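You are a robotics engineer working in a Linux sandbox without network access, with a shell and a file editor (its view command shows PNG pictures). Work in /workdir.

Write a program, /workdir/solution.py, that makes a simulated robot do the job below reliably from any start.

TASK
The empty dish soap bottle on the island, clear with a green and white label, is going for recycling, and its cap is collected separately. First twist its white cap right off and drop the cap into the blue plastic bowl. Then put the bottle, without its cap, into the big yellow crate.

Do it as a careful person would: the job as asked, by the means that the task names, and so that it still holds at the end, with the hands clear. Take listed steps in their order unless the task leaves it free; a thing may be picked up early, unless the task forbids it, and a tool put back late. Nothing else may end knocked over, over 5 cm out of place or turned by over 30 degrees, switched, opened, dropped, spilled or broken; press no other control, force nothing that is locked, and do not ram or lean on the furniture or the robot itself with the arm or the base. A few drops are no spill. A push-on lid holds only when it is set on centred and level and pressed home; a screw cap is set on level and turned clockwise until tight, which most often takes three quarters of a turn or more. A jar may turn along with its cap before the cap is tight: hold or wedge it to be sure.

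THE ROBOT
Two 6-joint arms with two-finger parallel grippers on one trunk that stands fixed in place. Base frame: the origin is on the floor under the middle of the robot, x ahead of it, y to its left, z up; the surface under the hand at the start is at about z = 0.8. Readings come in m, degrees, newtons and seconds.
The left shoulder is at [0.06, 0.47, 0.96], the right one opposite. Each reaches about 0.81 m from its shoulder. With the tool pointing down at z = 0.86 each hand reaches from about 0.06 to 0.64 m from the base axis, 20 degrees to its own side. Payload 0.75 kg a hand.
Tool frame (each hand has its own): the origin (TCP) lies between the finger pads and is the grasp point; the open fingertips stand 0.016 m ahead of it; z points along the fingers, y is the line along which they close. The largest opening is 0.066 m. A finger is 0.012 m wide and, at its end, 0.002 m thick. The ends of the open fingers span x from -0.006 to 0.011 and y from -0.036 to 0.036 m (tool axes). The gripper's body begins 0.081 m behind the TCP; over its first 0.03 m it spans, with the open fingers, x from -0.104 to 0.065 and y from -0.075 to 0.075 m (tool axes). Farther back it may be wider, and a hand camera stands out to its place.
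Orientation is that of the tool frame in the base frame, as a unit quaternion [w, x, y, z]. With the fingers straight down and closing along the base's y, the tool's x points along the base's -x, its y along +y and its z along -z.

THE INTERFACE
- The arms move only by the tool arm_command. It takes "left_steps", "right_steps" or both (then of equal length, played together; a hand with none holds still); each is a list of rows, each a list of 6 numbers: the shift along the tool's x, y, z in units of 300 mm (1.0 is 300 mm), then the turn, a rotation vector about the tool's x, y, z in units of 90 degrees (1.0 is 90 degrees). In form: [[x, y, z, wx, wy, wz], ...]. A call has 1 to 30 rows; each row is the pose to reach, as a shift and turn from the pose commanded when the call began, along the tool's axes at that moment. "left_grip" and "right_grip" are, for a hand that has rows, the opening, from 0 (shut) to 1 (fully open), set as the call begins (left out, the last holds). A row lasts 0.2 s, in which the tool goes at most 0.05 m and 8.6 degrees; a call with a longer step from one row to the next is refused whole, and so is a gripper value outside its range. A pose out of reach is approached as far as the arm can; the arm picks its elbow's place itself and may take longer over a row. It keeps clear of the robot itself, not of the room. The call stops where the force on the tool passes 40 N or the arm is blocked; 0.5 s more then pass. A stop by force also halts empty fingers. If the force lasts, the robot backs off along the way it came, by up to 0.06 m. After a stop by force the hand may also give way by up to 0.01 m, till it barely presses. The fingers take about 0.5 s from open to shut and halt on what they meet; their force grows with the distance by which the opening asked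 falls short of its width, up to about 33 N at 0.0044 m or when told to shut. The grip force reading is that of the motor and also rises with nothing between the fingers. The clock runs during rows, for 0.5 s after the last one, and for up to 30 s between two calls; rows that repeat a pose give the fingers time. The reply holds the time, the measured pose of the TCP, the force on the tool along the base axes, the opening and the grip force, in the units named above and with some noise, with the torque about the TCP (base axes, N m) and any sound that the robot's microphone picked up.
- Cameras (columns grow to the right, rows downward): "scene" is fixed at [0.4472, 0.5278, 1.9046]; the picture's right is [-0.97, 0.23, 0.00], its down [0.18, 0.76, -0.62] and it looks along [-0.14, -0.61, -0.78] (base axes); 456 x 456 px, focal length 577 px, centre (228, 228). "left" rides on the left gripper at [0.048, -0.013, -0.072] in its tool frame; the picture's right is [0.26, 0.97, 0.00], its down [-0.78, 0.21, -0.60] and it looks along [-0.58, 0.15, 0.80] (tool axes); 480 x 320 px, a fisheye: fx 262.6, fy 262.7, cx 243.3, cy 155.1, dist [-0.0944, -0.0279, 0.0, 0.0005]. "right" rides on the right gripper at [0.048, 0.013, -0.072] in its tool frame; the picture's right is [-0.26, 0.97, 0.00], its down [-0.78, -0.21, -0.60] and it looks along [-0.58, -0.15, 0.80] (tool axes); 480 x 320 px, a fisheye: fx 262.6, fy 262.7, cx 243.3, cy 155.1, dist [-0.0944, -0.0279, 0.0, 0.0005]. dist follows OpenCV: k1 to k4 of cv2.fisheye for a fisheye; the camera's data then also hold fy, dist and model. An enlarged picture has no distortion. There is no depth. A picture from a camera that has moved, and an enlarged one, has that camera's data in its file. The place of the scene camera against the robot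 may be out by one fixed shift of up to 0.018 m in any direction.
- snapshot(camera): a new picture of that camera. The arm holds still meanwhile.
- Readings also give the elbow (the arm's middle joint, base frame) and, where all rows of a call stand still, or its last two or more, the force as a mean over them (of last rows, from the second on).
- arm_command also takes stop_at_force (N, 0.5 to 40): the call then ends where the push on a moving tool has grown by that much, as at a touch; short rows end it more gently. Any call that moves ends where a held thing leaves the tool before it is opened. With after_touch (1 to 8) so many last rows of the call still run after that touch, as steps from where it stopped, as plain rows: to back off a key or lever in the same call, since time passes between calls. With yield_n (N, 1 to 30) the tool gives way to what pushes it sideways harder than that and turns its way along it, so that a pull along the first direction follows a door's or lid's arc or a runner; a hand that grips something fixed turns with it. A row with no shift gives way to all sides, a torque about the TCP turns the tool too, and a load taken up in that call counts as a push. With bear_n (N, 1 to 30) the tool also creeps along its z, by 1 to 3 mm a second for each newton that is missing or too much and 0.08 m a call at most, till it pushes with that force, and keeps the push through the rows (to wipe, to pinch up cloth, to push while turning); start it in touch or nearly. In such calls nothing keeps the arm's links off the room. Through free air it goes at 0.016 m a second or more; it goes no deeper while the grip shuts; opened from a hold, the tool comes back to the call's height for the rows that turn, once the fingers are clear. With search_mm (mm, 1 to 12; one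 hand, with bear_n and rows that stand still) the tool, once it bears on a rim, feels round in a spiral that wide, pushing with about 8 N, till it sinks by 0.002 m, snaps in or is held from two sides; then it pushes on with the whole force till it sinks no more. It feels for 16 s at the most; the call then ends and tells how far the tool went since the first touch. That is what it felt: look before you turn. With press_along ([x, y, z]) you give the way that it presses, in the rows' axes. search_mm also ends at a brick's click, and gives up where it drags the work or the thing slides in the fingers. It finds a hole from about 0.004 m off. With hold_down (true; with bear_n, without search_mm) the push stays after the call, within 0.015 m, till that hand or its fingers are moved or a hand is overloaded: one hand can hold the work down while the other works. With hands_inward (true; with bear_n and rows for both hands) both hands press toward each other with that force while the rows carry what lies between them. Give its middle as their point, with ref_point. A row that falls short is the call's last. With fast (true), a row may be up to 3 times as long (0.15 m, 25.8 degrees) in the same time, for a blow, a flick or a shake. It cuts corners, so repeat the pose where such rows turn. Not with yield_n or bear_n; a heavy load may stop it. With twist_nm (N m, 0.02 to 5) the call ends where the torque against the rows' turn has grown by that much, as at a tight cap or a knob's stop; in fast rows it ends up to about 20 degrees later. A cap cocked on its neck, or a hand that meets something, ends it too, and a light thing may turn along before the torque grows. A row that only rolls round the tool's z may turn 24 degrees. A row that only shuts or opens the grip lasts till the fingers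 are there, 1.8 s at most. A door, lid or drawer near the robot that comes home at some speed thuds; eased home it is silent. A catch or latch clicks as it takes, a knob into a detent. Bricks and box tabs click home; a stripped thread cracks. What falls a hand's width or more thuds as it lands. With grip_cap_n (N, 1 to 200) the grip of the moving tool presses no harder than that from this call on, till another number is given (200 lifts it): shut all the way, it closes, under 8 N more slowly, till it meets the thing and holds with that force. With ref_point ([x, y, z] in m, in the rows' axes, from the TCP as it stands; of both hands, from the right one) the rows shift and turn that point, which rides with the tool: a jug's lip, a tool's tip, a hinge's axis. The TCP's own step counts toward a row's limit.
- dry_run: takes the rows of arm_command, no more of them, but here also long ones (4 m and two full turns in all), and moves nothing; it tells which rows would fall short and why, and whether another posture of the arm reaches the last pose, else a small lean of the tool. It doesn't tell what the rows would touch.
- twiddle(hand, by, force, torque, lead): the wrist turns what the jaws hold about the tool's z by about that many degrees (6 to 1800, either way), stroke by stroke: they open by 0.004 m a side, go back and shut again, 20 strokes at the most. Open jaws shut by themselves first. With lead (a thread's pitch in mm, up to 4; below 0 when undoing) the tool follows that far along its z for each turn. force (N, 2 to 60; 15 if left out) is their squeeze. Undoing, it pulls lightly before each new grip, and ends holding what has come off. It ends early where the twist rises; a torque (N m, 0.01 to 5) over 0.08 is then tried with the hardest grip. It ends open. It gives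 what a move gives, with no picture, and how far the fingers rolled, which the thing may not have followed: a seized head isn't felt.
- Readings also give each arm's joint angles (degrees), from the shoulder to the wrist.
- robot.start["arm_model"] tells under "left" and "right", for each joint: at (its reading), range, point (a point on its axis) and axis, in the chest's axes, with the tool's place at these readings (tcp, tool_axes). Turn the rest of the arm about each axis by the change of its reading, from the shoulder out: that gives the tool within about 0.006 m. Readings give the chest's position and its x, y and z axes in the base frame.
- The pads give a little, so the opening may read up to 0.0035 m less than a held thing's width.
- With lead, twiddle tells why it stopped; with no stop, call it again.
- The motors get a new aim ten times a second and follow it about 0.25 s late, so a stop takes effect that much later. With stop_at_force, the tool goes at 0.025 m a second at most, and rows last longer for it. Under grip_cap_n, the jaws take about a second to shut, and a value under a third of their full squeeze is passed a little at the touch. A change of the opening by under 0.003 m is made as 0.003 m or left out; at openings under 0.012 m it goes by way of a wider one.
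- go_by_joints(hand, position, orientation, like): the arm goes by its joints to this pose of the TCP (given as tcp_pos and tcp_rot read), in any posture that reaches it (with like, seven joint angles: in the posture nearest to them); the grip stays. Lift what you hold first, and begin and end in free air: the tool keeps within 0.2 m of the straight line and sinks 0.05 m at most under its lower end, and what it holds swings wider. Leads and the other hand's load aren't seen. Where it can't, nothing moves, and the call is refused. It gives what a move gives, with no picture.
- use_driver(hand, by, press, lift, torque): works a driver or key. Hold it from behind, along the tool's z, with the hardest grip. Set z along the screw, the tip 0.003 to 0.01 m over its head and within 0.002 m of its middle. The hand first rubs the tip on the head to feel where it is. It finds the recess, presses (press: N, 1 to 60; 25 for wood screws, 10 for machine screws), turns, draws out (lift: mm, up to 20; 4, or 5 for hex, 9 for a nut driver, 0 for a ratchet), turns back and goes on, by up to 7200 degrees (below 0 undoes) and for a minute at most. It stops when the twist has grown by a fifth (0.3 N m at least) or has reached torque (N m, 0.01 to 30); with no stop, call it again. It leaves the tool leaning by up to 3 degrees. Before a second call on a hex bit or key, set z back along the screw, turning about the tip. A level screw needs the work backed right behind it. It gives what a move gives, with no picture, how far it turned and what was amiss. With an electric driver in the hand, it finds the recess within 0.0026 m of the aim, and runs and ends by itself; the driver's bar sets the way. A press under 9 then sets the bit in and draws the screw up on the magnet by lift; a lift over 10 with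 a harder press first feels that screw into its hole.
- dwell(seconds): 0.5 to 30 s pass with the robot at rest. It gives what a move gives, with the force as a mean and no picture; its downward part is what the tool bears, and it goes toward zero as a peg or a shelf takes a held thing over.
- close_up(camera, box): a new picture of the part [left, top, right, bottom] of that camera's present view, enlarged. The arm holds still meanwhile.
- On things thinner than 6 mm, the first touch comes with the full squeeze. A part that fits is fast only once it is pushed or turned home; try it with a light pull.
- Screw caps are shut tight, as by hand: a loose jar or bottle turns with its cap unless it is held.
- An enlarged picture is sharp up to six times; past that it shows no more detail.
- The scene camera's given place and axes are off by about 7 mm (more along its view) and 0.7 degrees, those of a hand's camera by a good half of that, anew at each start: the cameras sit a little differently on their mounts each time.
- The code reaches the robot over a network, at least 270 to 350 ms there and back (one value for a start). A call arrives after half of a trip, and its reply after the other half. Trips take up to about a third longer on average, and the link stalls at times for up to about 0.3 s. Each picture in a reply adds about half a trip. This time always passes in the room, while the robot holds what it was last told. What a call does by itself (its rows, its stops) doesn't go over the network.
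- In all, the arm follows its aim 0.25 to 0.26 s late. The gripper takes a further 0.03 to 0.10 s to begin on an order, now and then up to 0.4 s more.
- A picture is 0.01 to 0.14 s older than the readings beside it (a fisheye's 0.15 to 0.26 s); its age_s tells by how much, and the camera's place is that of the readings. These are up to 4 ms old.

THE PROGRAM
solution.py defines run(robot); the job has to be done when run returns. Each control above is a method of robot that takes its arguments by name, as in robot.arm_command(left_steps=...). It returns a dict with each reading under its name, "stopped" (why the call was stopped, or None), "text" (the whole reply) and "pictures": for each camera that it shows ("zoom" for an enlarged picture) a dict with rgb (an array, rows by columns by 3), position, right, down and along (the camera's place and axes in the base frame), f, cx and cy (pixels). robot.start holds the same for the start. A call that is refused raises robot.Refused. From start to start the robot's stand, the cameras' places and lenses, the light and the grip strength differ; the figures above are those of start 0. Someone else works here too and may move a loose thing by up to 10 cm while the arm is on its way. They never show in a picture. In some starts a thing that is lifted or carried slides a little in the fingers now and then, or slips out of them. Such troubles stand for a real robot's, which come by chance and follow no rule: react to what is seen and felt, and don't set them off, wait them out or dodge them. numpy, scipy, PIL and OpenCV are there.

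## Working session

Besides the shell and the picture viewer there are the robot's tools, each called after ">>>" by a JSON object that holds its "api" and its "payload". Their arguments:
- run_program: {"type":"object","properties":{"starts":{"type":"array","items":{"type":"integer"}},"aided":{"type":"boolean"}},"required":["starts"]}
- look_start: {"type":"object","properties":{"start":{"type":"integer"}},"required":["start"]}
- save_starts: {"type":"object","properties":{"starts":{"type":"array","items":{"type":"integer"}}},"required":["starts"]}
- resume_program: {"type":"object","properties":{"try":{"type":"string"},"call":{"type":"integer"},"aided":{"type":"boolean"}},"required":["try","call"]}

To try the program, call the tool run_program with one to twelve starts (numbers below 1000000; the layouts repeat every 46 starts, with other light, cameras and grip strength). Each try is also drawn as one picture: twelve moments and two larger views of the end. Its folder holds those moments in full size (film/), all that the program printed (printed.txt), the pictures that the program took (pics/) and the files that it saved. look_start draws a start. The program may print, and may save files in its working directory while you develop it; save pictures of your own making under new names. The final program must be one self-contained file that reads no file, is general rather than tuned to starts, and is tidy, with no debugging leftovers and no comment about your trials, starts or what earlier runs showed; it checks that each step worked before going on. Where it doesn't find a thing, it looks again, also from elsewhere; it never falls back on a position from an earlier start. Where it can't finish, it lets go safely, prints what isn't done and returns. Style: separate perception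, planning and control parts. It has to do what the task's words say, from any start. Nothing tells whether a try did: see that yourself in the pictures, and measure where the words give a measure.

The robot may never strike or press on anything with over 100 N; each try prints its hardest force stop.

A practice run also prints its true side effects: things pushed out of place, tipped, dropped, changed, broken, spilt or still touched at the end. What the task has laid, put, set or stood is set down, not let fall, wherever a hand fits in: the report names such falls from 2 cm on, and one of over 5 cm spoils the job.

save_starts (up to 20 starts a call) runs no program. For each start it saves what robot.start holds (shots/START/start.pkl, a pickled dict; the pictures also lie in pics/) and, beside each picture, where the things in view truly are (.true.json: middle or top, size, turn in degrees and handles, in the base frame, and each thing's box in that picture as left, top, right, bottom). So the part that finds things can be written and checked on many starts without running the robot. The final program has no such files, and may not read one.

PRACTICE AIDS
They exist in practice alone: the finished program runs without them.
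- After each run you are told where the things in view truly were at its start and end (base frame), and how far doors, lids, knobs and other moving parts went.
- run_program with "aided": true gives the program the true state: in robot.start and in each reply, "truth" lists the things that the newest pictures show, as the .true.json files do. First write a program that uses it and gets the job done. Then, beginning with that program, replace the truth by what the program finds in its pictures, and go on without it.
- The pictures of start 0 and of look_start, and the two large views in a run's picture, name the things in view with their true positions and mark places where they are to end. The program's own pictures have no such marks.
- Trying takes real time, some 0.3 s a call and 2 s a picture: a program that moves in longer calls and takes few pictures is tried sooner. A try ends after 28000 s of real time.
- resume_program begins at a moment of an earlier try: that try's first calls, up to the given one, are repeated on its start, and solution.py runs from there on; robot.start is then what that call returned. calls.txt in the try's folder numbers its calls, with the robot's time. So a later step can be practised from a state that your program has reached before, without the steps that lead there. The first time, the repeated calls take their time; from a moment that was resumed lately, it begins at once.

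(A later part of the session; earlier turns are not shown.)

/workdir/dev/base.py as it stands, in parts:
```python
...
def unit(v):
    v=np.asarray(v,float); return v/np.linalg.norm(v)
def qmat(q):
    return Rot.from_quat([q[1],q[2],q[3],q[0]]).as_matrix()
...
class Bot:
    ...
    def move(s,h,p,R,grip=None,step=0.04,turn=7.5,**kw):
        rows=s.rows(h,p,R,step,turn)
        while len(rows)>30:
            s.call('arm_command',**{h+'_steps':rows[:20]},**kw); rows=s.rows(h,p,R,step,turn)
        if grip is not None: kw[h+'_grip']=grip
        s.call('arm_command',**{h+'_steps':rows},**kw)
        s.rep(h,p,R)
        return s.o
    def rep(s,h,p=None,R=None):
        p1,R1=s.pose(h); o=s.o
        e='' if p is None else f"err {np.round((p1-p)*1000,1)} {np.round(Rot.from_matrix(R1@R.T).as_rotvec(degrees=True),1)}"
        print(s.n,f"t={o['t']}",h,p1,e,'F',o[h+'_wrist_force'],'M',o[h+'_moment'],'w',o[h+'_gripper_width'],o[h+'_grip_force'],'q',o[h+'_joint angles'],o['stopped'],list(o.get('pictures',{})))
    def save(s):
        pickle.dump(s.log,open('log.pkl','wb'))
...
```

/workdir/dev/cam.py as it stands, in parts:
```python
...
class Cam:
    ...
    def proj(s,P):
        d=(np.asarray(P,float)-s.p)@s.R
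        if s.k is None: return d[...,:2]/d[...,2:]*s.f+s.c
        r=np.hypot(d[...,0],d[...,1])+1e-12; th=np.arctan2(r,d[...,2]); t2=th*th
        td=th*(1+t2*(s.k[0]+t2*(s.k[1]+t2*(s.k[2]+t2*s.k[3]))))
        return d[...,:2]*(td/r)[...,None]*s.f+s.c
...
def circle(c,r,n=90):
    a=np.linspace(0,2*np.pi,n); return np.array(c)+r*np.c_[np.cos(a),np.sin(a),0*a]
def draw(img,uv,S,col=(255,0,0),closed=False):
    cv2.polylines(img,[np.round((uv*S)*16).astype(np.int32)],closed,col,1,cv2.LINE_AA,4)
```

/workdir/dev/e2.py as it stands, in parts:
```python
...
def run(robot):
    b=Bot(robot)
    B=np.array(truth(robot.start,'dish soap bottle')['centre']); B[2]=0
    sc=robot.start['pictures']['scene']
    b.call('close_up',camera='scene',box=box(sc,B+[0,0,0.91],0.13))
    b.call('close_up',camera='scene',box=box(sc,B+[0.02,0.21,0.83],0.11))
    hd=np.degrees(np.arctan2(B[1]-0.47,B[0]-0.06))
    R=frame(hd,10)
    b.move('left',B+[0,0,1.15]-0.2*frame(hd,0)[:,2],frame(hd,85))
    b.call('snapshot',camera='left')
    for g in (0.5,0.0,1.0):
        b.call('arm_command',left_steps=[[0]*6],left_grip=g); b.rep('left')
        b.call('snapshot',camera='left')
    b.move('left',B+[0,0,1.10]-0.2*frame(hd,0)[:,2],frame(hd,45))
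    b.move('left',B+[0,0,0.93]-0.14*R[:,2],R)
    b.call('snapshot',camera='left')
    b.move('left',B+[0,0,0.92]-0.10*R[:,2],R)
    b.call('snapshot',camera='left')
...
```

View /workdir/pics/a.png

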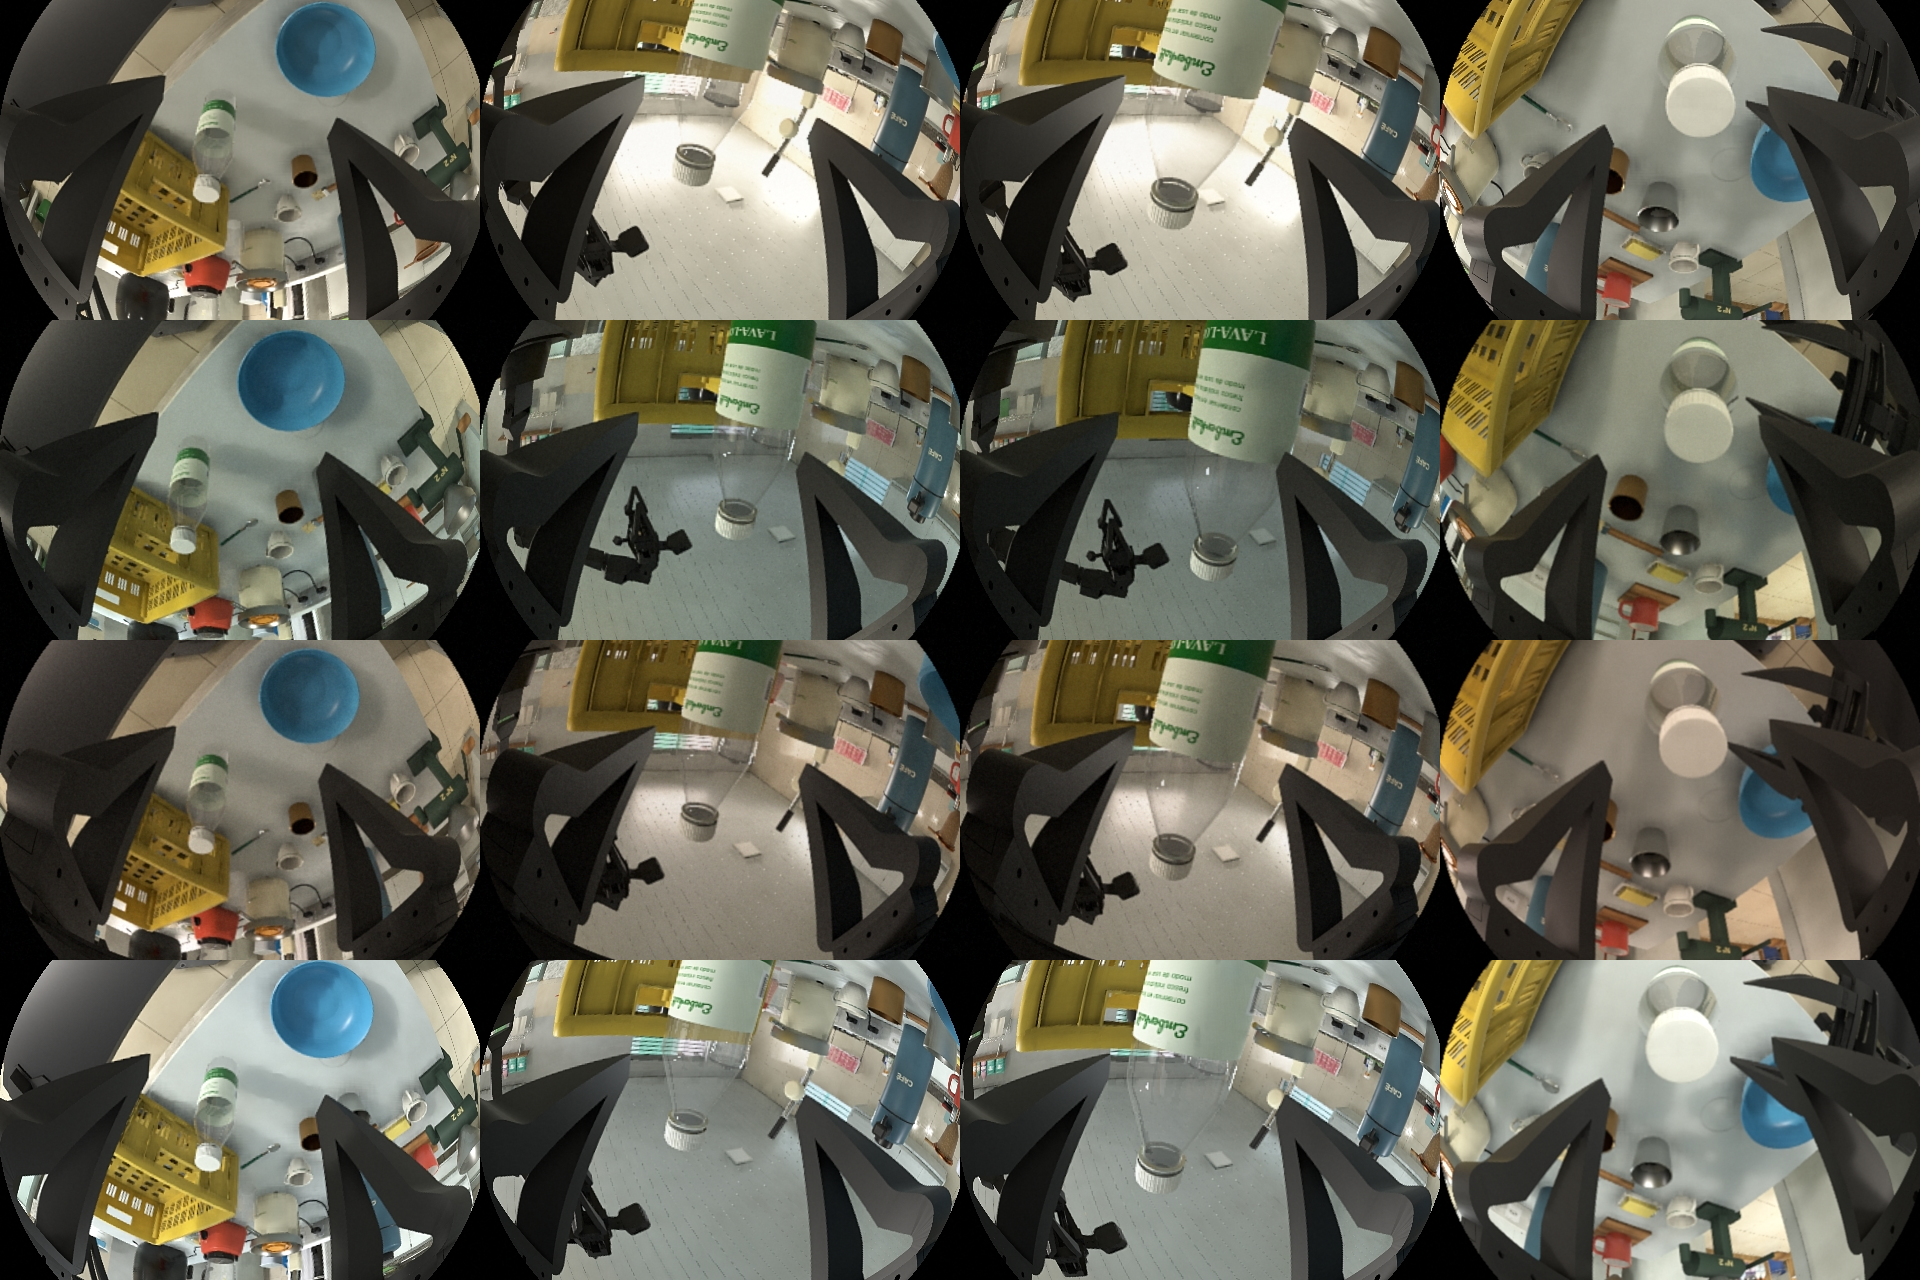

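```bash
cd /workdir && cat > /tmp/t.py <<'E'
import sys; sys.path.insert(0,'/workdir/dev')
from cam import *
exec(open('/workdir/dev/base.py').read())
from PIL import Image
np.set_printoptions(suppress=True,linewidth=200,precision=4)
def toolcam(p,o,h):
    P=np.array(o[h+'_tcp_pos']); R=qmat(o[h+'_tcp_rot'])
    q=dict(p); q['position']=R.T@(p['position']-P)
    for k in('right','down','along'): q[k]=R.T@p[k]
    return Cam(q)
for h in ('left','right'):
    C=[];
    for i in range(60):
        s=pickle.load(open(f'/workdir/shots/{i}/start.pkl','rb')); c=toolcam(s['pictures'][h],s,h); C.append(np.r_[c.p,c.R.T.ravel(),c.f,c.c,c.k])
    print(h,np.mean(C,0),np.std(C,0))
# mean dark mask
out=[]
for h in ('left','right'):
    M=np.zeros((320,480))
    for i in range(60):
        s=pickle.load(open(f'/workdir/shots/{i}/start.pkl','rb')); M+=s['pictures'][h]['rgb'].max(2)<70
    c=toolcam(s['pictures'][h],s,h)
    im=cv2.cvtColor((M/60*255).astype(np.uint8),cv2.COLOR_GRAY2RGB); S=2
    im=cv2.resize(im,None,fx=S,fy=S,interpolation=cv2.INTER_CUBIC)
    cs,_=cv2.findContours((im[...,0]>128).astype(np.uint8),cv2.RETR_LIST,cv2.CHAIN_APPROX_NONE)
    cv2.drawContours(im,cs,-1,(0,255,0),1)
    for y in (-0.033,0.033):
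        draw(im,c.proj(np.array([[-0.006,y,-0.02],[-0.006,y,0.016],[0.006,y,0.016],[0.006,y,-0.02]]))+0.25,S)
    out.append(im)
L=pickle.load(open(f'/workdir/runs/006_start0/log.pkl','rb'))
P=[list(o['pictures'].values())[0]['rgb'] for n,k,o in L if o.get('pictures')]
g=lambda a:cv2.resize((255*(a/255.)**0.6).astype(np.uint8),None,fx=2,fy=2,interpolation=cv2.INTER_CUBIC)
Image.fromarray(np.vstack([np.hstack(out),np.hstack([g(P[10]),g(P[11])])])).save('/workdir/pics/a.png')
E
python3 /tmp/t.py
```

```text
left [  0.0484  -0.0128  -0.0723   0.256    0.9667   0.0001  -0.7756   0.2055  -0.5968  -0.5769   0.1528   0.8024 262.6    262.7    243.3    155.1     -0.0944  -0.0279   0.       0.0005] [0.0005 0.0004 0.0005 0.001  0.0003 0.0011 0.0008 0.001  0.0011 0.0011 0.0011 0.0008 0.     0.     0.     0.     0.     0.     0.     0.    ]
right [  0.0483   0.0126  -0.0727  -0.2558   0.9667  -0.0001  -0.7756  -0.2053  -0.5969  -0.5771  -0.1526   0.8023 262.6    262.7    243.3    155.1     -0.0944  -0.0279   0.       0.0005] [0.0007 0.0008 0.0002 0.001  0.0003 0.0013 0.0009 0.0011 0.0011 0.0011 0.0012 0.0008 0.     0.     0.     0.     0.     0.     0.     0.    ]
```

View /workdir/pics/a.png

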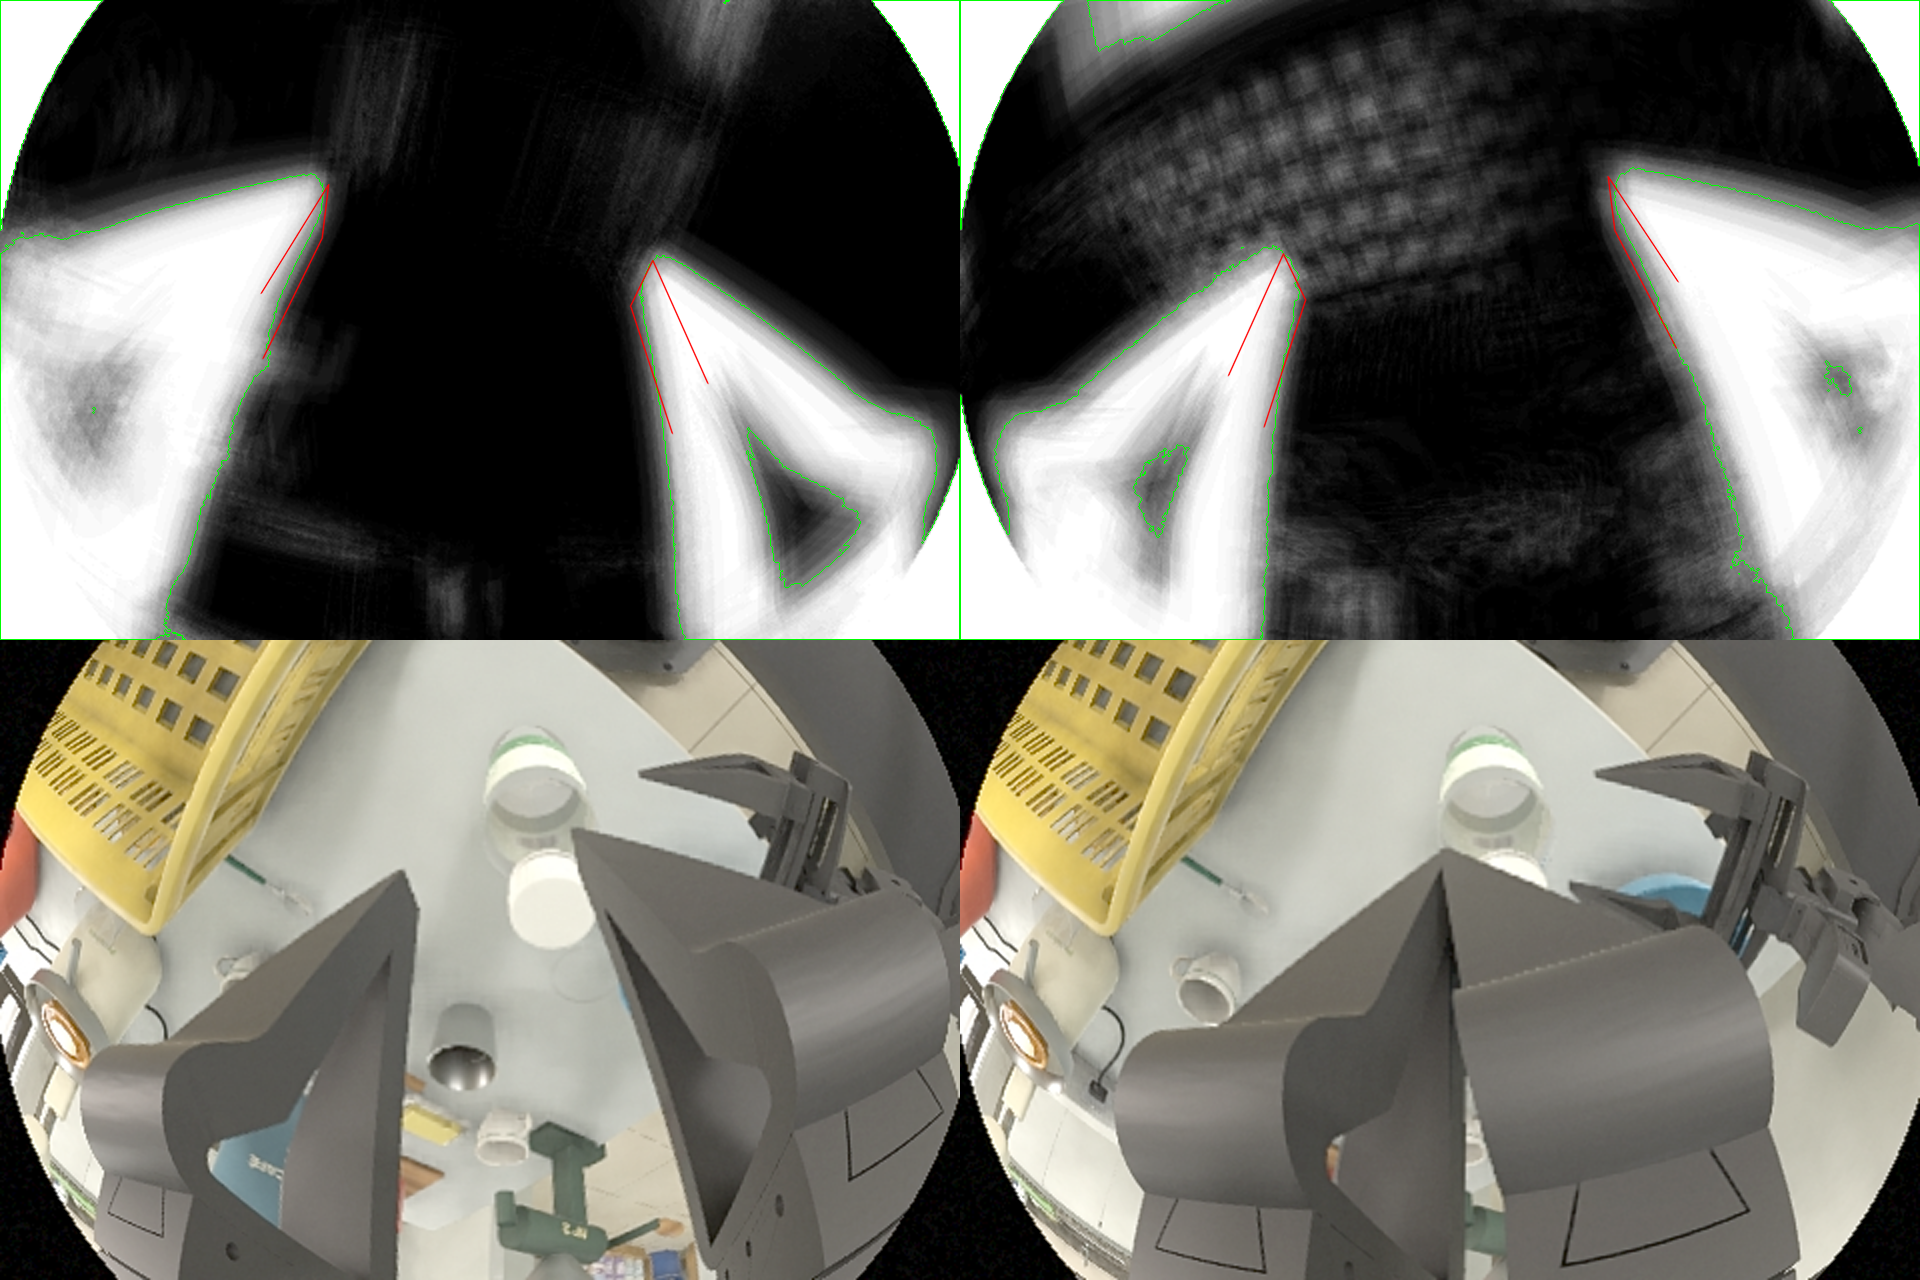

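```bash
cd /workdir && cat > /tmp/fing.py <<'E'
import sys; sys.path.insert(0,'/workdir/dev')
from cam import *
exec(open('/workdir/dev/base.py').read())
from scipy.optimize import least_squares
from scipy import ndimage as ndi
from scipy.sparse import lil_matrix
np.set_printoptions(suppress=True,linewidth=200,precision=4)
def nomcam(p,h,d):
    sg=-1 if h=='left' else 1
    q=dict(p); q['position']=np.array([0.0483,0.0127*sg,-0.0725])+d[:3]
    R=Rot.from_rotvec(d[3:6]).as_matrix()
    q['right']=R@[-0.256*sg,0.9667,0]; q['down']=R@[-0.7756,-0.2054*sg,-0.5968]; q['along']=R@[-0.577,-0.1527*sg,0.8024]
    return Cam(q)
def segs(m):
    return [((m[0],m[1],-0.012),(m[2],m[3],0.016),10),((0.006,0,m[4]),(-0.006,0,m[5]),4),((m[6],0,0.016),(m[7],0,-0.035),14)]
def pts(m,w):
    P=[];T=[]
    for sg in(-1,1):
        for a,b,n in segs(m):
            a=np.array(a)+[0,w/2,0];b=np.array(b)+[0,w/2,0];a[1]*=sg;b[1]*=sg
            t=np.linspace(0.12,0.88,n)[:,None] if n>4 else np.linspace(0.25,0.75,n)[:,None]
            P.append(a+(b-a)*t);T.append(np.tile(unit(b-a)*sg,(n,1)))
    return np.vstack(P),np.vstack(T)
def prj(c,m,w):
    P,T=pts(m,w); u=c.proj(P); t=c.proj(P+1e-4*T)-u; t/=np.linalg.norm(t,axis=1,keepdims=True)
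    return u,np.c_[t[:,1],-t[:,0]]*-1
def samp(I,uv): return ndi.map_coordinates(I,[uv[...,1]-0.5,uv[...,0]-0.5],order=1,mode='nearest')
data=[]  # (group,hand,pic,width)
grp={}
for i in range(60):
    s=pickle.load(open(f'/workdir/shots/{i}/start.pkl','rb'))
    for h in('left','right'): data.append((grp.setdefault((i,h),len(grp)),h,s['pictures'][h],s[h+'_gripper_width']))
for st in (0,1,2,4,8,9,11,25):
    L=pickle.load(open(f'/workdir/runs/006_start{st}/log.pkl','rb'))
    for n,k,o in L:
        if n=='arm_command': last=o
        if n=='snapshot' and last[k['camera']+'_gripper_width']>0.02:
            h=k['camera']; data.append((grp[(st,h)],h,o['pictures'][h],last[h+'_gripper_width']))
Is=[cv2.GaussianBlur(np.log(np.clip(d[2]['rgb'].max(2).astype(np.float32),30,140)),(0,0),0.7) for d in data]
m=np.array([0.018,0.014,0.006,0.002,0.016,0.016,-0.005,-0.008]); D=np.zeros((len(grp),6))
def edges(I,u,n,S):
    s=np.arange(-S-1,S+1.01,0.25); pr=samp(I,u[:,None]+n[:,None]*s[None,:,None]); g=(pr[:,8:]-pr[:,:-8]); s=s[4:-4]
    k=g.argmax(1); return u+n*s[k][:,None],g.max(1)>0.15
# coarse
import itertools
for j in range(120):
    g,h,p,w=data[j]; best=-9
    I=cv2.GaussianBlur(Is[j],(0,0),1.5); c=nomcam(p,h,np.zeros(6)); P,T=pts(m,w); u0,n=prj(c,m,w)
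    G=np.array(list(itertools.product(np.arange(-9,9.1,1),np.arange(-9,9.1,1),np.arange(-8,8.1,2))))*1e-3@c.R.T
    u=c.proj(P[None]-G[:,None]); sc=(samp(I,u+3*n)-samp(I,u-3*n)).mean(1); D[g,:3]=G[sc.argmax()]
    if j<2: print(sc.max(),sc.min())
for S in (8,4,2.5,2):
    obs=[]
    for (g,h,p,w),I in zip(data,Is):
        u,n=prj(nomcam(p,h,D[g]),m,w); e,ok=edges(I,u,n,S); obs.append((e,n,ok))
    def res(x):
        m_=x[:8]*1e-3; D_=x[8:].reshape(-1,6)*[1e-3,1e-3,1e-3,1e-2,1e-2,1e-2]
        r=[((nomcam(p,h,D_[g]).proj(pts(m_,w)[0])-e)*n).sum(1)*ok/0.5 for (g,h,p,w),(e,n,ok) in zip(data,obs)]
        return np.r_[np.concatenate(r),(D_/[0.0025,0.0025,0.0025,0.004,0.004,0.004]).ravel()]
    N=len(obs[0][0]); Sp=lil_matrix((len(data)*N+D.size,8+D.size)); Sp[:len(data)*N,:8]=1
    for j,d in enumerate(data): Sp[j*N:(j+1)*N,8+6*d[0]:14+6*d[0]]=1
    for k in range(D.size): Sp[len(data)*N+k,8+k]=1
    r=least_squares(res,np.r_[m*1e3,(D/[1e-3,1e-3,1e-3,1e-2,1e-2,1e-2]).ravel()],jac_sparsity=Sp,loss='soft_l1',max_nfev=15)
    m=r.x[:8]*1e-3; D=r.x[8:].reshape(-1,6)*[1e-3,1e-3,1e-3,1e-2,1e-2,1e-2]
    rr=r.fun[:len(data)*N].reshape(-1,N)*0.5
    print(S,m,'med',np.median(np.abs(rr)),'mean',D[0::2].mean(0),D[1::2].mean(0),'sd',D.std(0),'max',np.abs(D).max(0))
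print(np.round(np.median(rr,0),1))
E
time python3 /tmp/fing.py
```

```text
0.61750966 -0.048530478
0.5688923 -0.15159675
8 [ 0.0169  0.0095  0.0106  0.0005  0.0212  0.0163 -0.001  -0.0092] med 0.26612385109116093 mean [ 0.0011  0.003   0.0035  0.0233 -0.0016  0.0134] [ 0.     -0.0035  0.0029 -0.0247  0.0038 -0.013 ] sd [0.0033 0.0037 0.0039 0.0252 0.0066 0.0143] max [0.0081 0.007  0.011  0.0411 0.0299 0.0311]
4 [ 0.0157  0.0095  0.0086  0.0018  0.021   0.0093 -0.0013 -0.01  ] med 0.2418239427947817 mean [ 0.0002  0.003   0.0005  0.0249 -0.0013  0.011 ] [-0.0006 -0.0032  0.0003 -0.0256  0.0008 -0.0079] sd [0.0031 0.0036 0.0039 0.0264 0.0067 0.0111] max [0.0071 0.0073 0.0085 0.0411 0.0242 0.0271]
2.5 [ 0.0157  0.0094  0.0086  0.0018  0.0202  0.0084 -0.0011 -0.0098] med 0.2386598993654166 mean [ 0.0004  0.0029  0.0002  0.0246 -0.0013  0.0108] [-0.0005 -0.0032 -0.     -0.025   0.0007 -0.0082] sd [0.0031 0.0035 0.004  0.0261 0.0069 0.0111] max [0.0069 0.0071 0.0086 0.0424 0.0243 0.0258]
2 [ 0.0157  0.0094  0.0086  0.0018  0.0214  0.0071 -0.0011 -0.0098] med 0.240477516551471 mean [ 0.0004  0.0029  0.0002  0.0242 -0.0013  0.0108] [-0.0005 -0.0032 -0.0001 -0.0252  0.001  -0.0082] sd [0.0031 0.0035 0.004  0.026  0.0066 0.0112] max [0.0069 0.0072 0.0086 0.0448 0.024  0.0256]
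[ 0.  -0.  -0.   0.  -0.  -0.   0.   0.  -0.   0.2  0.8 -0.9 -0.8  0.7 -0.1 -0.  -0.  -0.   0.   0.1  0.   0.   0.   0.   0.  -0.   0.   0.   0.   0.   0.  -0.  -0.  -0.  -0.  -0.1  0.  -0.   1.1
 -0.7 -0.8  0.8 -0.  -0.  -0.   0.  -0.  -0.  -0.   0.   0.  -0.   0.   0.   0.   0. ]
real	0m41.038s
user	0m45.904s
sys	0m0.505s
```

```bash
cd /workdir && python3 - <<'E'
s=open('/tmp/fing.py').read()
s=s.replace("((0.006,0,m[4]),(-0.006,0,m[5]),4),((m[6],0,0.016),(m[7],0,-0.035),14)]","((0.006,m[10],m[4]),(-0.006,m[10],m[5]),4),((m[6],m[8],0.016),(m[7],m[9],-0.035),14)]")
s=s.replace("-0.005,-0.008])","-0.005,-0.008,0,0.001,0])").replace("x[:8]","x[:11]").replace("x[8:]","x[11:]").replace("8+D.size","11+D.size").replace(",:8]=1",",:11]=1").replace("8+6*d[0]:14+6*d[0]","11+6*d[0]:17+6*d[0]").replace(",8+k]",",11+k]")
s=s.replace("for S in (8,4,2.5,2)","for S in (8,4,2.5,2,2)")
s+="\npickle.dump((m,D,grp),open('/tmp/fing.pkl','wb'))\n"
open('/tmp/fing.py','w').write(s)
E
python3 /tmp/fing.py | tail -4
```

```text
2 [ 0.0144  0.0138  0.0085  0.0024  0.0204  0.0092 -0.0011 -0.0189  0.0001  0.0049  0.0003] med 0.22181685995664302 mean [ 0.0003 -0.0003  0.0002 -0.0012 -0.0007 -0.0008] [-0.0005 -0.0002 -0.0002 -0.      0.0008  0.001 ] sd [0.0036 0.0023 0.004  0.0032 0.003  0.0039] max [0.008  0.0058 0.0092 0.012  0.0095 0.0115]
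2 [ 0.0144  0.0138  0.0085  0.0024  0.0206  0.0087 -0.0011 -0.0189  0.0001  0.0049  0.0003] med 0.23627393934784252 mean [ 0.0003 -0.0003  0.0002 -0.0012 -0.0007 -0.0007] [-0.0005 -0.0002 -0.0002 -0.0001  0.0008  0.001 ] sd [0.0036 0.0023 0.004  0.0033 0.003  0.0038] max [0.008  0.0058 0.0092 0.0113 0.0103 0.0108]
[ 0.   0.  -0.  -0.  -0.   0.  -0.   0.  -0.   0.   0.8 -0.6 -0.9  0.9  0.   0.   0.   0.   0.   0.  -0.   0.   0.  -0.  -0.  -0.   0.   0.   0.   0.   0.   0.  -0.  -0.  -0.  -0.  -0.  -0.   0.8
 -0.6 -0.9  0.9  0.  -0.   0.   0.   0.   0.   0.  -0.   0.   0.   0.  -0.  -0.  -0. ]
```

```bash
mkdir -p /workdir/src && cd /workdir && cat > src/a_head.py <<'E'
"""Twist the cap off the dish soap bottle, drop it in the blue bowl and stand the bottle in the yellow crate.

The left hand holds the bottle from the side while the right hand unscrews the cap from above. The right hand
then takes the cap to the bowl and carries the bottle by its neck into the crate. Every grasp is aimed with the
hand's own camera, because the arms' readings are less exact than the room that the fingers have.

Parts: geometry, perception, planning, control, and the job's steps. Lengths are in metres, angles in degrees.
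"""
import itertools
from dataclasses import dataclass, replace

import cv2
import numpy as np
from scipy import ndimage
from scipy.optimize import least_squares
from scipy.spatial.transform import Rotation

# The things' own measures. Heights on the bottle count from its foot.
TABLE_Z = 0.80
BODY_RADIUS = 0.029
BAND_BOTTOM, BAND_TOP, LABEL_TOP = 0.037, 0.064, 0.120
CAP_RADIUS, CAP_BOTTOM, CAP_TOP = 0.016, 0.200, 0.216
BOWL_RADIUS, BOWL_HEIGHT = 0.075, 0.060
CRATE_SIZE, CRATE_HEIGHT, CRATE_FLOOR = (0.30, 0.40), 0.170, 0.015

UP = np.array([0.0, 0.0, 1.0])


# ------------------------------------------------------------------------------------------------ geometry

def unit(vectors):
    vectors = np.asarray(vectors, float)
    return vectors / (np.linalg.norm(vectors, axis=-1, keepdims=True) + 1e-12)


def across(vector, axis):
    """The part of a vector that is square to a unit axis."""
    return vector - axis * (vector @ axis)


def rotation(vector):
    return Rotation.from_rotvec(vector, degrees=True).as_matrix()


def rotation_vector(matrix):
    return Rotation.from_matrix(matrix).as_rotvec(degrees=True)


def angle_between(a, b):
    return float(np.degrees(np.arccos(np.clip(unit(a) @ unit(b), -1, 1))))


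def swing(a, b):
    """The smallest rotation that takes direction a to direction b."""
    return rotation(unit(np.cross(a, b)) * angle_between(a, b))


def level(heading):
    return np.array([np.cos(np.radians(heading)), np.sin(np.radians(heading)), 0.0])


def heading_of(vector):
    return float(np.degrees(np.arctan2(vector[1], vector[0])))


def tool_axes(heading, pitch):
    """Axes of a tool that points along a heading, pitched down from level, with its jaws closing level."""
    z = level(heading) * np.cos(np.radians(pitch)) - UP * np.sin(np.radians(pitch))
    y = level(heading + 90)
    return np.column_stack([np.cross(y, z), y, z])


@dataclass
class Pose:
    """A tool's place and axes."""
    point: np.ndarray
    axes: np.ndarray

    def shifted(self, shift):
        return Pose(self.point + shift, self.axes)

    def backed(self, distance):
        return self.shifted(-distance * self.axes[:, 2])

    def local(self, points):
        return (points - self.point) @ self.axes


@dataclass
class Sighting:
    """Where a round thing is: a point on its axis, the axis, and how much of its outline bore that out."""
    foot: np.ndarray
    axis: np.ndarray
    support: float = 0.0

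    def at(self, height):
        return self.foot + height * self.axis


E
cat > src/b_percept.py <<'E'
# ---------------------------------------------------------------------------------------------- perception

DIRECTIONS = 12                          # edge directions that the coarse search tells apart
EDGE, GREEN_EDGE, BRIGHT_EDGE = range(3)  # any edge; green on its inner side; brighter on its inner side


class View:
    """A picture with its camera, and the colour and edge maps that are made from it."""

    def __init__(self, picture):
        self.rgb = np.asarray(picture["rgb"])
        self.size = np.array(self.rgb.shape[1::-1])
        self.eye = np.array(picture["position"], float)
        left, _, right = np.linalg.svd(np.column_stack([picture[k] for k in ("right", "down", "along")]))
        self.axes = left @ right
        self.focal = np.array([picture["f"], picture.get("fy", picture["f"])], float)
        self.centre = np.array([picture["cx"], picture["cy"]], float)
        self.fisheye = np.array(picture["dist"], float) if picture.get("model") == "fisheye" else None
        self.log = np.log(cv2.GaussianBlur(self.rgb.astype(np.float32), (0, 0), 0.7) + 12)
        red, green, blue = np.moveaxis(self.log, 2, 0)
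        self.bright = self.log.mean(axis=2)
        self.greenness = green - np.maximum(red, blue)
        self.green = self.greenness > 0.17
        self.blue = (blue - red > 0.42) & (blue > green - 0.03)
        self.yellow = (np.minimum(red, green) - blue > 0.45) & (red - green < 0.42) & (green - red < 0.15)
        self.dark = (self.log.max(axis=2) < np.log(85)) & (np.ptp(self.log, axis=2) < 0.22)

    def _bend(self, theta):
        return theta * np.polyval([*self.fisheye[::-1], 1.0], theta ** 2)

    def project(self, points):
        local = (np.asarray(points) - self.eye) @ self.axes
        if self.fisheye is None:
            return local[..., :2] / np.maximum(local[..., 2:], 1e-3) * self.focal + self.centre
        theta = np.arctan2(np.hypot(local[..., 0], local[..., 1]), local[..., 2])
        radius = self._bend(np.minimum(theta, 1.2)) + 5 * np.maximum(theta - 1.2, 0)
        return unit(local[..., :2]) * radius[..., None] * self.focal + self.centre

    def rays(self, pixels):
        flat = (np.asarray(pixels, float) - self.centre) / self.focal
        if self.fisheye is None:
            return unit(np.concatenate([flat, np.ones_like(flat[..., :1])], axis=-1)) @ self.axes.T
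        table = np.linspace(0, 1.2, 200)
        theta = np.interp(np.linalg.norm(flat, axis=-1), self._bend(table), table)[..., None]
        return np.concatenate([unit(flat) * np.sin(theta), np.cos(theta)], axis=-1) @ self.axes.T

    def on_level(self, pixel, z):
        """The point at height z that a pixel shows, or None."""
        ray = self.rays(pixel)
        reach = (z - self.eye[2]) / ray[2] if abs(ray[2]) > 0.05 else -1
        return self.eye + reach * ray if reach > 0 else None

    def holds(self, pixels):
        inside = np.all((pixels > 2) & (pixels < self.size - 2), axis=-1)
        if self.fisheye is not None:
            inside &= np.linalg.norm((pixels - self.centre) / self.focal, axis=-1) < 0.9
        return inside

    def scale(self, point):
        """Pixels to the metre at a point."""
        return self.focal[0] / np.linalg.norm(point - self.eye)

    @staticmethod
    def sample(image, pixels):
        where = [pixels[..., 1] - 0.5, pixels[..., 0] - 0.5]
        return ndimage.map_coordinates(np.asarray(image, np.float32), where, order=1, mode="nearest")

    def responses(self):
        """How well each pixel's neighbourhood suits an edge with each normal, 0 to 1."""
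        if not hasattr(self, "_responses"):
            smooth = cv2.GaussianBlur(self.log, (0, 0), 0.8)
            gx, gy = (cv2.Sobel(smooth, cv2.CV_32F, dx, 1 - dx, ksize=3) / 8 for dx in (1, 0))
            turns = np.arange(DIRECTIONS) * np.pi / DIRECTIONS
            slopes = [np.linalg.norm(gx * np.float32(np.cos(a)) + gy * np.float32(np.sin(a)), axis=2) for a in turns]
            self._responses = []
            for k, slope in enumerate(slopes):
                clean = np.maximum(slope - 2.0 * slopes[(k + DIRECTIONS // 2) % DIRECTIONS], 0)
                spread = cv2.dilate(clean / (clean + 0.025), np.ones((3, 3), np.uint8))
                self._responses.append(cv2.GaussianBlur(spread, (0, 0), 1.0))
        return self._responses


@dataclass
class Outline:
    """Points on a thing's visible edges, each with the edge's direction, a way to its inner side and its kind."""
    points: np.ndarray
    along: np.ndarray
    inward: np.ndarray
    kinds: np.ndarray

    @staticmethod
    def join(parts):
        return Outline(*(np.concatenate([getattr(p, k) for p in parts]) for k in ("points", "along", "inward", "kinds")))

    def seen_in(self, view):
        """The points' pixels and the edges' normals there, which point to the inner side."""
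        pixels = view.project(self.points)
        tangents = unit(view.project(self.points + 1e-4 * self.along) - pixels)
        normals = tangents[:, ::-1] * [1, -1]
        inner = np.sum((view.project(self.points + 1e-4 * self.inward) - pixels) * normals, axis=1)
        return pixels, normals * np.where(inner < 0, -1, 1)[:, None]


class RoundThing:
    """Draws the rims and sides of something round, as they lie for an eye."""

    def __init__(self, sighting, eye):
        self.sighting, self.axis = sighting, sighting.axis
        offset = across(eye - sighting.foot, self.axis)
        self.distance, self.eye_height = np.linalg.norm(offset), (eye - sighting.foot) @ self.axis
        self.near = unit(offset)
        self.side = np.cross(self.axis, self.near)

    def _radial(self, turns):
        return np.cos(turns)[:, None] * self.near + np.sin(turns)[:, None] * self.side

    def _limb(self, radius):
        return np.arccos(min(radius / max(self.distance, 1e-6), 0.95))

    def rim(self, height, radius, count, front, body, kind=EDGE):
        """The front or back arc of a rim. Body is +1 where the wall rises from the rim and -1 where it hangs."""
        limb = self._limb(radius)
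        share = (np.arange(count) + 0.5) / count * 2 - 1
        radial = self._radial(0.92 * limb * share if front else np.pi + (np.pi - limb) * share)
        inward = np.tile(body * self.axis, (count, 1)) if front else -radial
        return Outline(self.sighting.at(height) + radius * radial, np.cross(self.axis, radial), inward,
                       np.full(count, kind))

    def sides(self, bottom, top, radius, count, kind=EDGE):
        heights = np.tile(bottom + (top - bottom) * (np.arange(count) + 0.5) / count, 2)
        radial = self._radial(np.repeat([-1, 1], count) * self._limb(radius))
        return Outline(self.sighting.foot + heights[:, None] * self.axis + radius * radial,
                       np.tile(self.axis, (2 * count, 1)), -radial, np.full(2 * count, kind))


def label_outline(thing):
    return [thing.rim(BAND_BOTTOM, BODY_RADIUS, 10, True, +1, GREEN_EDGE),
            thing.rim(BAND_TOP, BODY_RADIUS, 14, True, -1, GREEN_EDGE),
            thing.sides(BAND_BOTTOM, BAND_TOP, BODY_RADIUS, 4, GREEN_EDGE),
            thing.sides(BAND_TOP, LABEL_TOP, BODY_RADIUS, 10),
            thing.rim(LABEL_TOP, BODY_RADIUS, 16, True, -1),
            thing.rim(LABEL_TOP, BODY_RADIUS, 16, False, -1)]


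def cap_outline(thing, bottom=CAP_BOTTOM):
    top = bottom + CAP_TOP - CAP_BOTTOM
    if thing.eye_height > top:
        return [thing.rim(top, CAP_RADIUS, 30, False, -1, BRIGHT_EDGE), thing.rim(bottom, CAP_RADIUS, 12, True, +1),
                thing.sides(bottom, top, CAP_RADIUS, 3, BRIGHT_EDGE)]
    return [thing.rim(top, CAP_RADIUS, 14, True, -1), thing.rim(bottom, CAP_RADIUS, 10, True, +1),
            thing.sides(bottom, top, CAP_RADIUS, 6)]


def capped_bottle(sighting, eye):
    thing = RoundThing(sighting, eye)
    return Outline.join(label_outline(thing) + cap_outline(thing))


def edges_near(view, pixels, normals, kinds, reach):
    """For each outline point, the offset along its normal to the likeliest edge, and that edge's strength."""
    offsets = np.arange(-reach - 1, reach + 1.01, 0.25)
    line = pixels[:, None] + normals[:, None] * offsets[:, None]
    tangents = (normals[:, ::-1] * [1, -1])[:, None]
    colour = np.stack([sum(view.sample(view.log[..., c], line + k * tangents) for k in (-1.2, 0, 1.2)) / 3
                       for c in range(3)], axis=-1)
    step, offsets = colour[:, 8:] - colour[:, :-8], offsets[4:-4]
    strength = np.linalg.norm(step, axis=2) / np.sqrt(3)
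    greener = step[..., 1] - (step[..., 0] + step[..., 2]) / 2 > 0.01
    brighter = step.sum(axis=2) > 0
    strength *= np.where(kinds[:, None] == GREEN_EDGE, greener, np.where(kinds[:, None] == BRIGHT_EDGE, brighter, True))
    peaks = strength >= ndimage.maximum_filter1d(strength, 7, axis=1)
    peaks[:, [0, -1]] = False
    merit = peaks * strength / (strength + 0.06) * np.exp(-(offsets / reach) ** 2)
    best = merit.argmax(axis=1)
    rows = np.arange(len(best))
    return offsets[best], strength[rows, best] * peaks[rows, best]


class Aligner:
    """Finds a round thing in a view by laying its outline over the picture's edges.

    The unknowns are the shift of a point on its axis (at the height `pivot`) and the lean of the axis. They are
    counted in units of how far the guess may be out: `spread` in metres and `lean` in degrees.
    """

    def __init__(self, view, shape, guess, pivot, spread, lean):
        self.view, self.shape, self.guess, self.pivot, self.spread, self.lean = view, shape, guess, pivot, spread, lean
        sight = unit(guess.at(pivot) - view.eye)
        sideways = unit(np.cross(guess.axis, sight))
        self.shifts = np.array([sideways, np.cross(sight, sideways), sight])
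        self.leans = np.array([sideways, np.cross(guess.axis, sideways)])

    def sighting(self, x):
        axis = unit(self.guess.axis + np.radians(self.lean) * x[3:] @ self.leans)
        return Sighting(self.guess.at(self.pivot) + self.spread * x[:3] @ self.shifts - self.pivot * axis, axis)

    def outline(self, x):
        return self.shape(self.sighting(x), self.view.eye)

    def pixels(self, x):
        return self.view.project(self.outline(x).points)

    def _trial_values(self, k):
        """Values of an unknown that lie close enough for one of them to match the picture's shape."""
        moved = self.pixels(np.eye(5)[k]) - self.pixels(np.zeros(5))
        change = np.percentile(np.linalg.norm(moved - moved.mean(axis=0), axis=1), 80)
        count = int(np.clip(np.round(1.8 * change / 4.0), 0, 3))
        return np.linspace(-1.8, 1.8, 2 * count + 3)[1:-1] * (count + 1) / (count + 0.5)

    def candidates(self, keep):
        """Slides the outline, at several distances and leans, over the picture and returns the best matches."""
        view = self.view
        sigma = self.spread * view.scale(self.guess.at(self.pivot))
        reach = int(np.clip(2.5 * sigma, 6, 110))
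        grid = np.arange(-reach, reach + 1)
        far = 0.012 * (grid[:, None] ** 2 + grid ** 2) / sigma ** 2
        pad = 2 * reach + 1
        maps = [np.pad(m, pad, constant_values=0.15) for m in view.responses()]
        green = np.pad(cv2.blur(view.green.astype(np.float32), (3, 3)), pad, constant_values=0.3)
        found = []
        for rest in itertools.product(*(self._trial_values(k) for k in (2, 3, 4))):
            x = np.array([0, 0, *rest])
            outline = self.outline(x)
            pixels, normals = outline.seen_in(view)
            which = np.round(np.arctan2(normals[:, 1], normals[:, 0]) / np.pi * DIRECTIONS).astype(int) % DIRECTIONS
            total = np.zeros((pad, pad), np.float32)
            for pixel, normal, k, kind in zip(pixels, normals, which, outline.kinds):
                u, v = np.clip(pixel, 2 - reach, view.size + reach - 3).astype(int) + pad - reach
                patch = maps[k][v:v + pad, u:u + pad]
                if kind == GREEN_EDGE:
                    u, v = np.array([u, v]) + np.round(2 * normal).astype(int)
                    patch = patch * (0.4 + green[v:v + pad, u:u + pad])
                total += patch
            total = total / len(pixels) - far - 0.006 * x @ x
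            v, u = np.unravel_index(total.argmax(), total.shape)
            found.append((total[v, u], x, pixels + [u - reach, v - reach]))
        found.sort(key=lambda f: -f[0])
        return [least_squares(lambda y: np.r_[(self.pixels(y) - goal).ravel() / 4, y], x, max_nfev=8).x
                for _, x, goal in found[:keep]]

    def refine(self, x):
        """Pulls the outline onto the nearest edges; returns the unknowns and the share of it that lies on edges."""
        for reach in (5, 3.5, 2.5, 2, 2):
            outline = self.outline(x)
            pixels, normals = outline.seen_in(self.view)
            offsets, strength = edges_near(self.view, pixels, normals, outline.kinds, reach)
            weights = self.view.holds(pixels) * strength / (strength + 0.05)
            slopes = np.stack([np.sum((self.pixels(x + 0.01 * e) - pixels) * normals, axis=1) / 0.01
                               for e in np.eye(5)], axis=1)
            change = np.zeros(5)
            for _ in range(6):
                firm = weights / (1 + ((slopes @ change - offsets) / (0.3 * reach)) ** 2)
                change = np.linalg.solve(slopes.T @ (slopes * firm[:, None]) + np.eye(5), slopes.T @ (firm * offsets) - x)
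            x = x + change
        on_edge = (strength > 0.03) & (np.abs(slopes @ change - offsets) < 1.0) & self.view.holds(pixels)
        free = self.view.holds(pixels) & (self.view.sample(self.view.dark, pixels + 2 * normals) < 0.5)
        return x, np.sum(on_edge & free) / max(free.sum(), 0.6 * len(free))

    def best(self, keep=4):
        x, support = max((self.refine(x) for x in self.candidates(keep)), key=lambda r: r[1] - 0.004 * r[0] @ r[0])
        return replace(self.sighting(x), support=float(support))


# A finger's edges as its hand's camera sees them: (start, end, samples) in tool axes, y from the inner face.
FINGER_EDGES = (((0.0144, 0.0138, -0.012), (0.0085, 0.0024, 0.016), 12),
                ((0.0075, 0.0002, 0.016), (-0.0001, 0.0002, 0.016), 3),
                ((-0.0011, 0.0001, 0.016), (-0.0189, 0.0049, -0.035), 16))


def finger_outline(tool, opening):
    parts = []
    for side, (start, end, count) in itertools.product((-1, 1), FINGER_EDGES):
        start, end, core = ((np.array(p) + [0, opening / 2, 0]) * [1, side, 1] for p in (start, end, (0.002, 0.006, -0.01)))
        points = start + (end - start) * np.linspace(0.12, 0.88, count)[:, None]
        parts.append(Outline(tool.point + points @ tool.axes.T, np.tile(tool.axes @ unit(end - start), (count, 1)),
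                             (core - points) @ tool.axes.T, np.full(count, EDGE)))
    return Outline.join(parts)


def camera_offset(view, tool, opening, brightness):
    """How far a hand's camera sits from its given place, in tool axes, judged from the dark fingers' outline."""
    outline = finger_outline(tool, opening)
    _, normals = outline.seen_in(view)

    def pixels(offset):
        return view.project(outline.points - (offset @ tool.axes.T)[..., None, :])

    span = np.arange(-0.012, 0.0121, 0.0012)
    trials = np.array(list(itertools.product(span, span, span[::2]))) @ (tool.axes.T @ view.axes).T
    soft = cv2.GaussianBlur(brightness, (0, 0), 1.5)
    tried = pixels(trials)
    offset = trials[np.mean(view.sample(soft, tried - 3 * normals) - view.sample(soft, tried + 3 * normals), axis=1).argmax()]
    for reach in (5, 2.5, 2):
        steps = np.arange(-reach - 1, reach + 1.01, 0.25)
        profile = view.sample(brightness, pixels(offset)[:, None] + normals[:, None] * steps[:, None])
        fall = profile[:, :-8] - profile[:, 8:]
        edge = pixels(offset) + normals * steps[4:-4][fall.argmax(axis=1), None]
        clear = fall.max(axis=1) > 0.1
        offset = least_squares(lambda o: np.r_[clear * np.sum((pixels(o) - edge) * normals, axis=1), o / 0.006],
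                               offset, loss="soft_l1", f_scale=0.5, x_scale=0.001).x
    return offset, float(np.mean(clear & (np.abs(np.sum((pixels(offset) - edge) * normals, axis=1)) < 1)))


E
cat > dev/viz.py <<'E'
import pickle, json, glob, time
import numpy as np, cv2
from PIL import Image
np.set_printoptions(suppress=True,linewidth=200,precision=4)
def qm(q): return Rotation.from_quat([q[1],q[2],q[3],q[0]]).as_matrix()
def overlay(view,outlines,S=2,crop=None,txt=None,size=None):
    im=cv2.resize(view.rgb,None,fx=S,fy=S,interpolation=cv2.INTER_CUBIC)
    allp=[]
    for o,col in zip(outlines,[(255,0,0),(0,0,255),(255,0,255),(0,255,255)]):
        px=view.project(o.points if hasattr(o,'points') else o); allp.append(px)
        for p in px:
            if np.all(np.abs(p)<5000): cv2.circle(im,tuple(np.round((p*S-0.5)*16).astype(int)),14,col,-1,cv2.LINE_AA,4)
    if crop:
        px=allp[0][view.holds(allp[0])]
        c=((px.min(0)+px.max(0))/2*S).astype(int) if len(px) else view.size*S//2
        big=np.pad(im,((crop[1],crop[1]),(crop[0],crop[0]),(0,0)))
        im=big[c[1]+crop[1]//2:c[1]+crop[1]//2+crop[1],c[0]+crop[0]//2:c[0]+crop[0]//2+crop[0]].copy()
    if size: im=cv2.resize(im,size,interpolation=cv2.INTER_AREA)
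    if txt: cv2.putText(im,txt,(3,14),0,0.45,(0,0,0),3); cv2.putText(im,txt,(3,14),0,0.45,(255,255,0),1)
    return im
def sheet(ims,cols,path='/workdir/pics/a.png'):
    h=max(i.shape[0] for i in ims); w=max(i.shape[1] for i in ims)
    W=np.zeros((h*((len(ims)+cols-1)//cols),w*cols,3),np.uint8)
    for k,i in enumerate(ims): W[(k//cols)*h:(k//cols)*h+i.shape[0],(k%cols)*w:(k%cols)*w+i.shape[1]]=i
    Image.fromarray(W).save(path)
E
cat > dev/load.py <<'E'
for _f in ('src/a_head.py','src/b_percept.py','dev/viz.py'):
    exec(compile(open('/workdir/'+_f).read(),_f,'exec'))
E
cat > /tmp/t.py <<'E'
exec(open('/workdir/dev/load.py').read())
m,D,grp=pickle.load(open('/tmp/fing.pkl','rb'))
E=[]
t0=time.time()
for i in range(60):
    s=pickle.load(open(f'/workdir/shots/{i}/start.pkl','rb'))
    for h in('left','right'):
        v=View(s['pictures'][h]); tool=Pose(np.array(s[h+'_tcp_pos']),qm(s[h+'_tcp_rot']))
        off,sup=camera_offset(v,tool,s[h+'_gripper_width'],np.clip(v.log.max(2),np.log(42),np.log(150)))
        nom=np.array([0.0483,0.0127*(1 if h=='right' else -1),-0.0725])
        E.append(np.r_[(tool.local(v.eye)+off-nom-D[grp[(i,h)],:3])*1000,sup])
E=np.array(E); print(E.mean(0),E.std(0),np.abs(E).max(0),E[:,3].min(),time.time()-t0)
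ims=[]
for st in (0,1,2,4,8,9,11,25):
    L=pickle.load(open(f'/workdir/runs/006_start{st}/log.pkl','rb'))
    P=[list(o['pictures'].values())[0] for n,k,o in L if o.get('pictures')]
    B=np.array(L[0][2]['truth'][0]['centre']); B[2]=0.8
    for i in (0,2,8,13):
        v=View(P[i]); t0=time.time()
        s=Aligner(v,capped_bottle,Sighting(B,UP),0.12,0.015,4 if i else 1).best()
        ims.append(overlay(v,[capped_bottle(s,v.eye)],S=[1,2,1.4,2][(0,2,8,13).index(i)],crop=(230,400),txt=f'{st} {s.support:.2f} {angle_between(s.axis,UP):.1f}d {time.time()-t0:.1f}s'))
sheet(ims,8)
E
python3 /tmp/t.py
```

```text
[-0.025   0.0274  0.165   0.9269] [0.2403 0.3419 0.2938 0.0568] [0.6628 1.172  1.6683 1.    ] 0.6451612903225806 12.481000661849976
```

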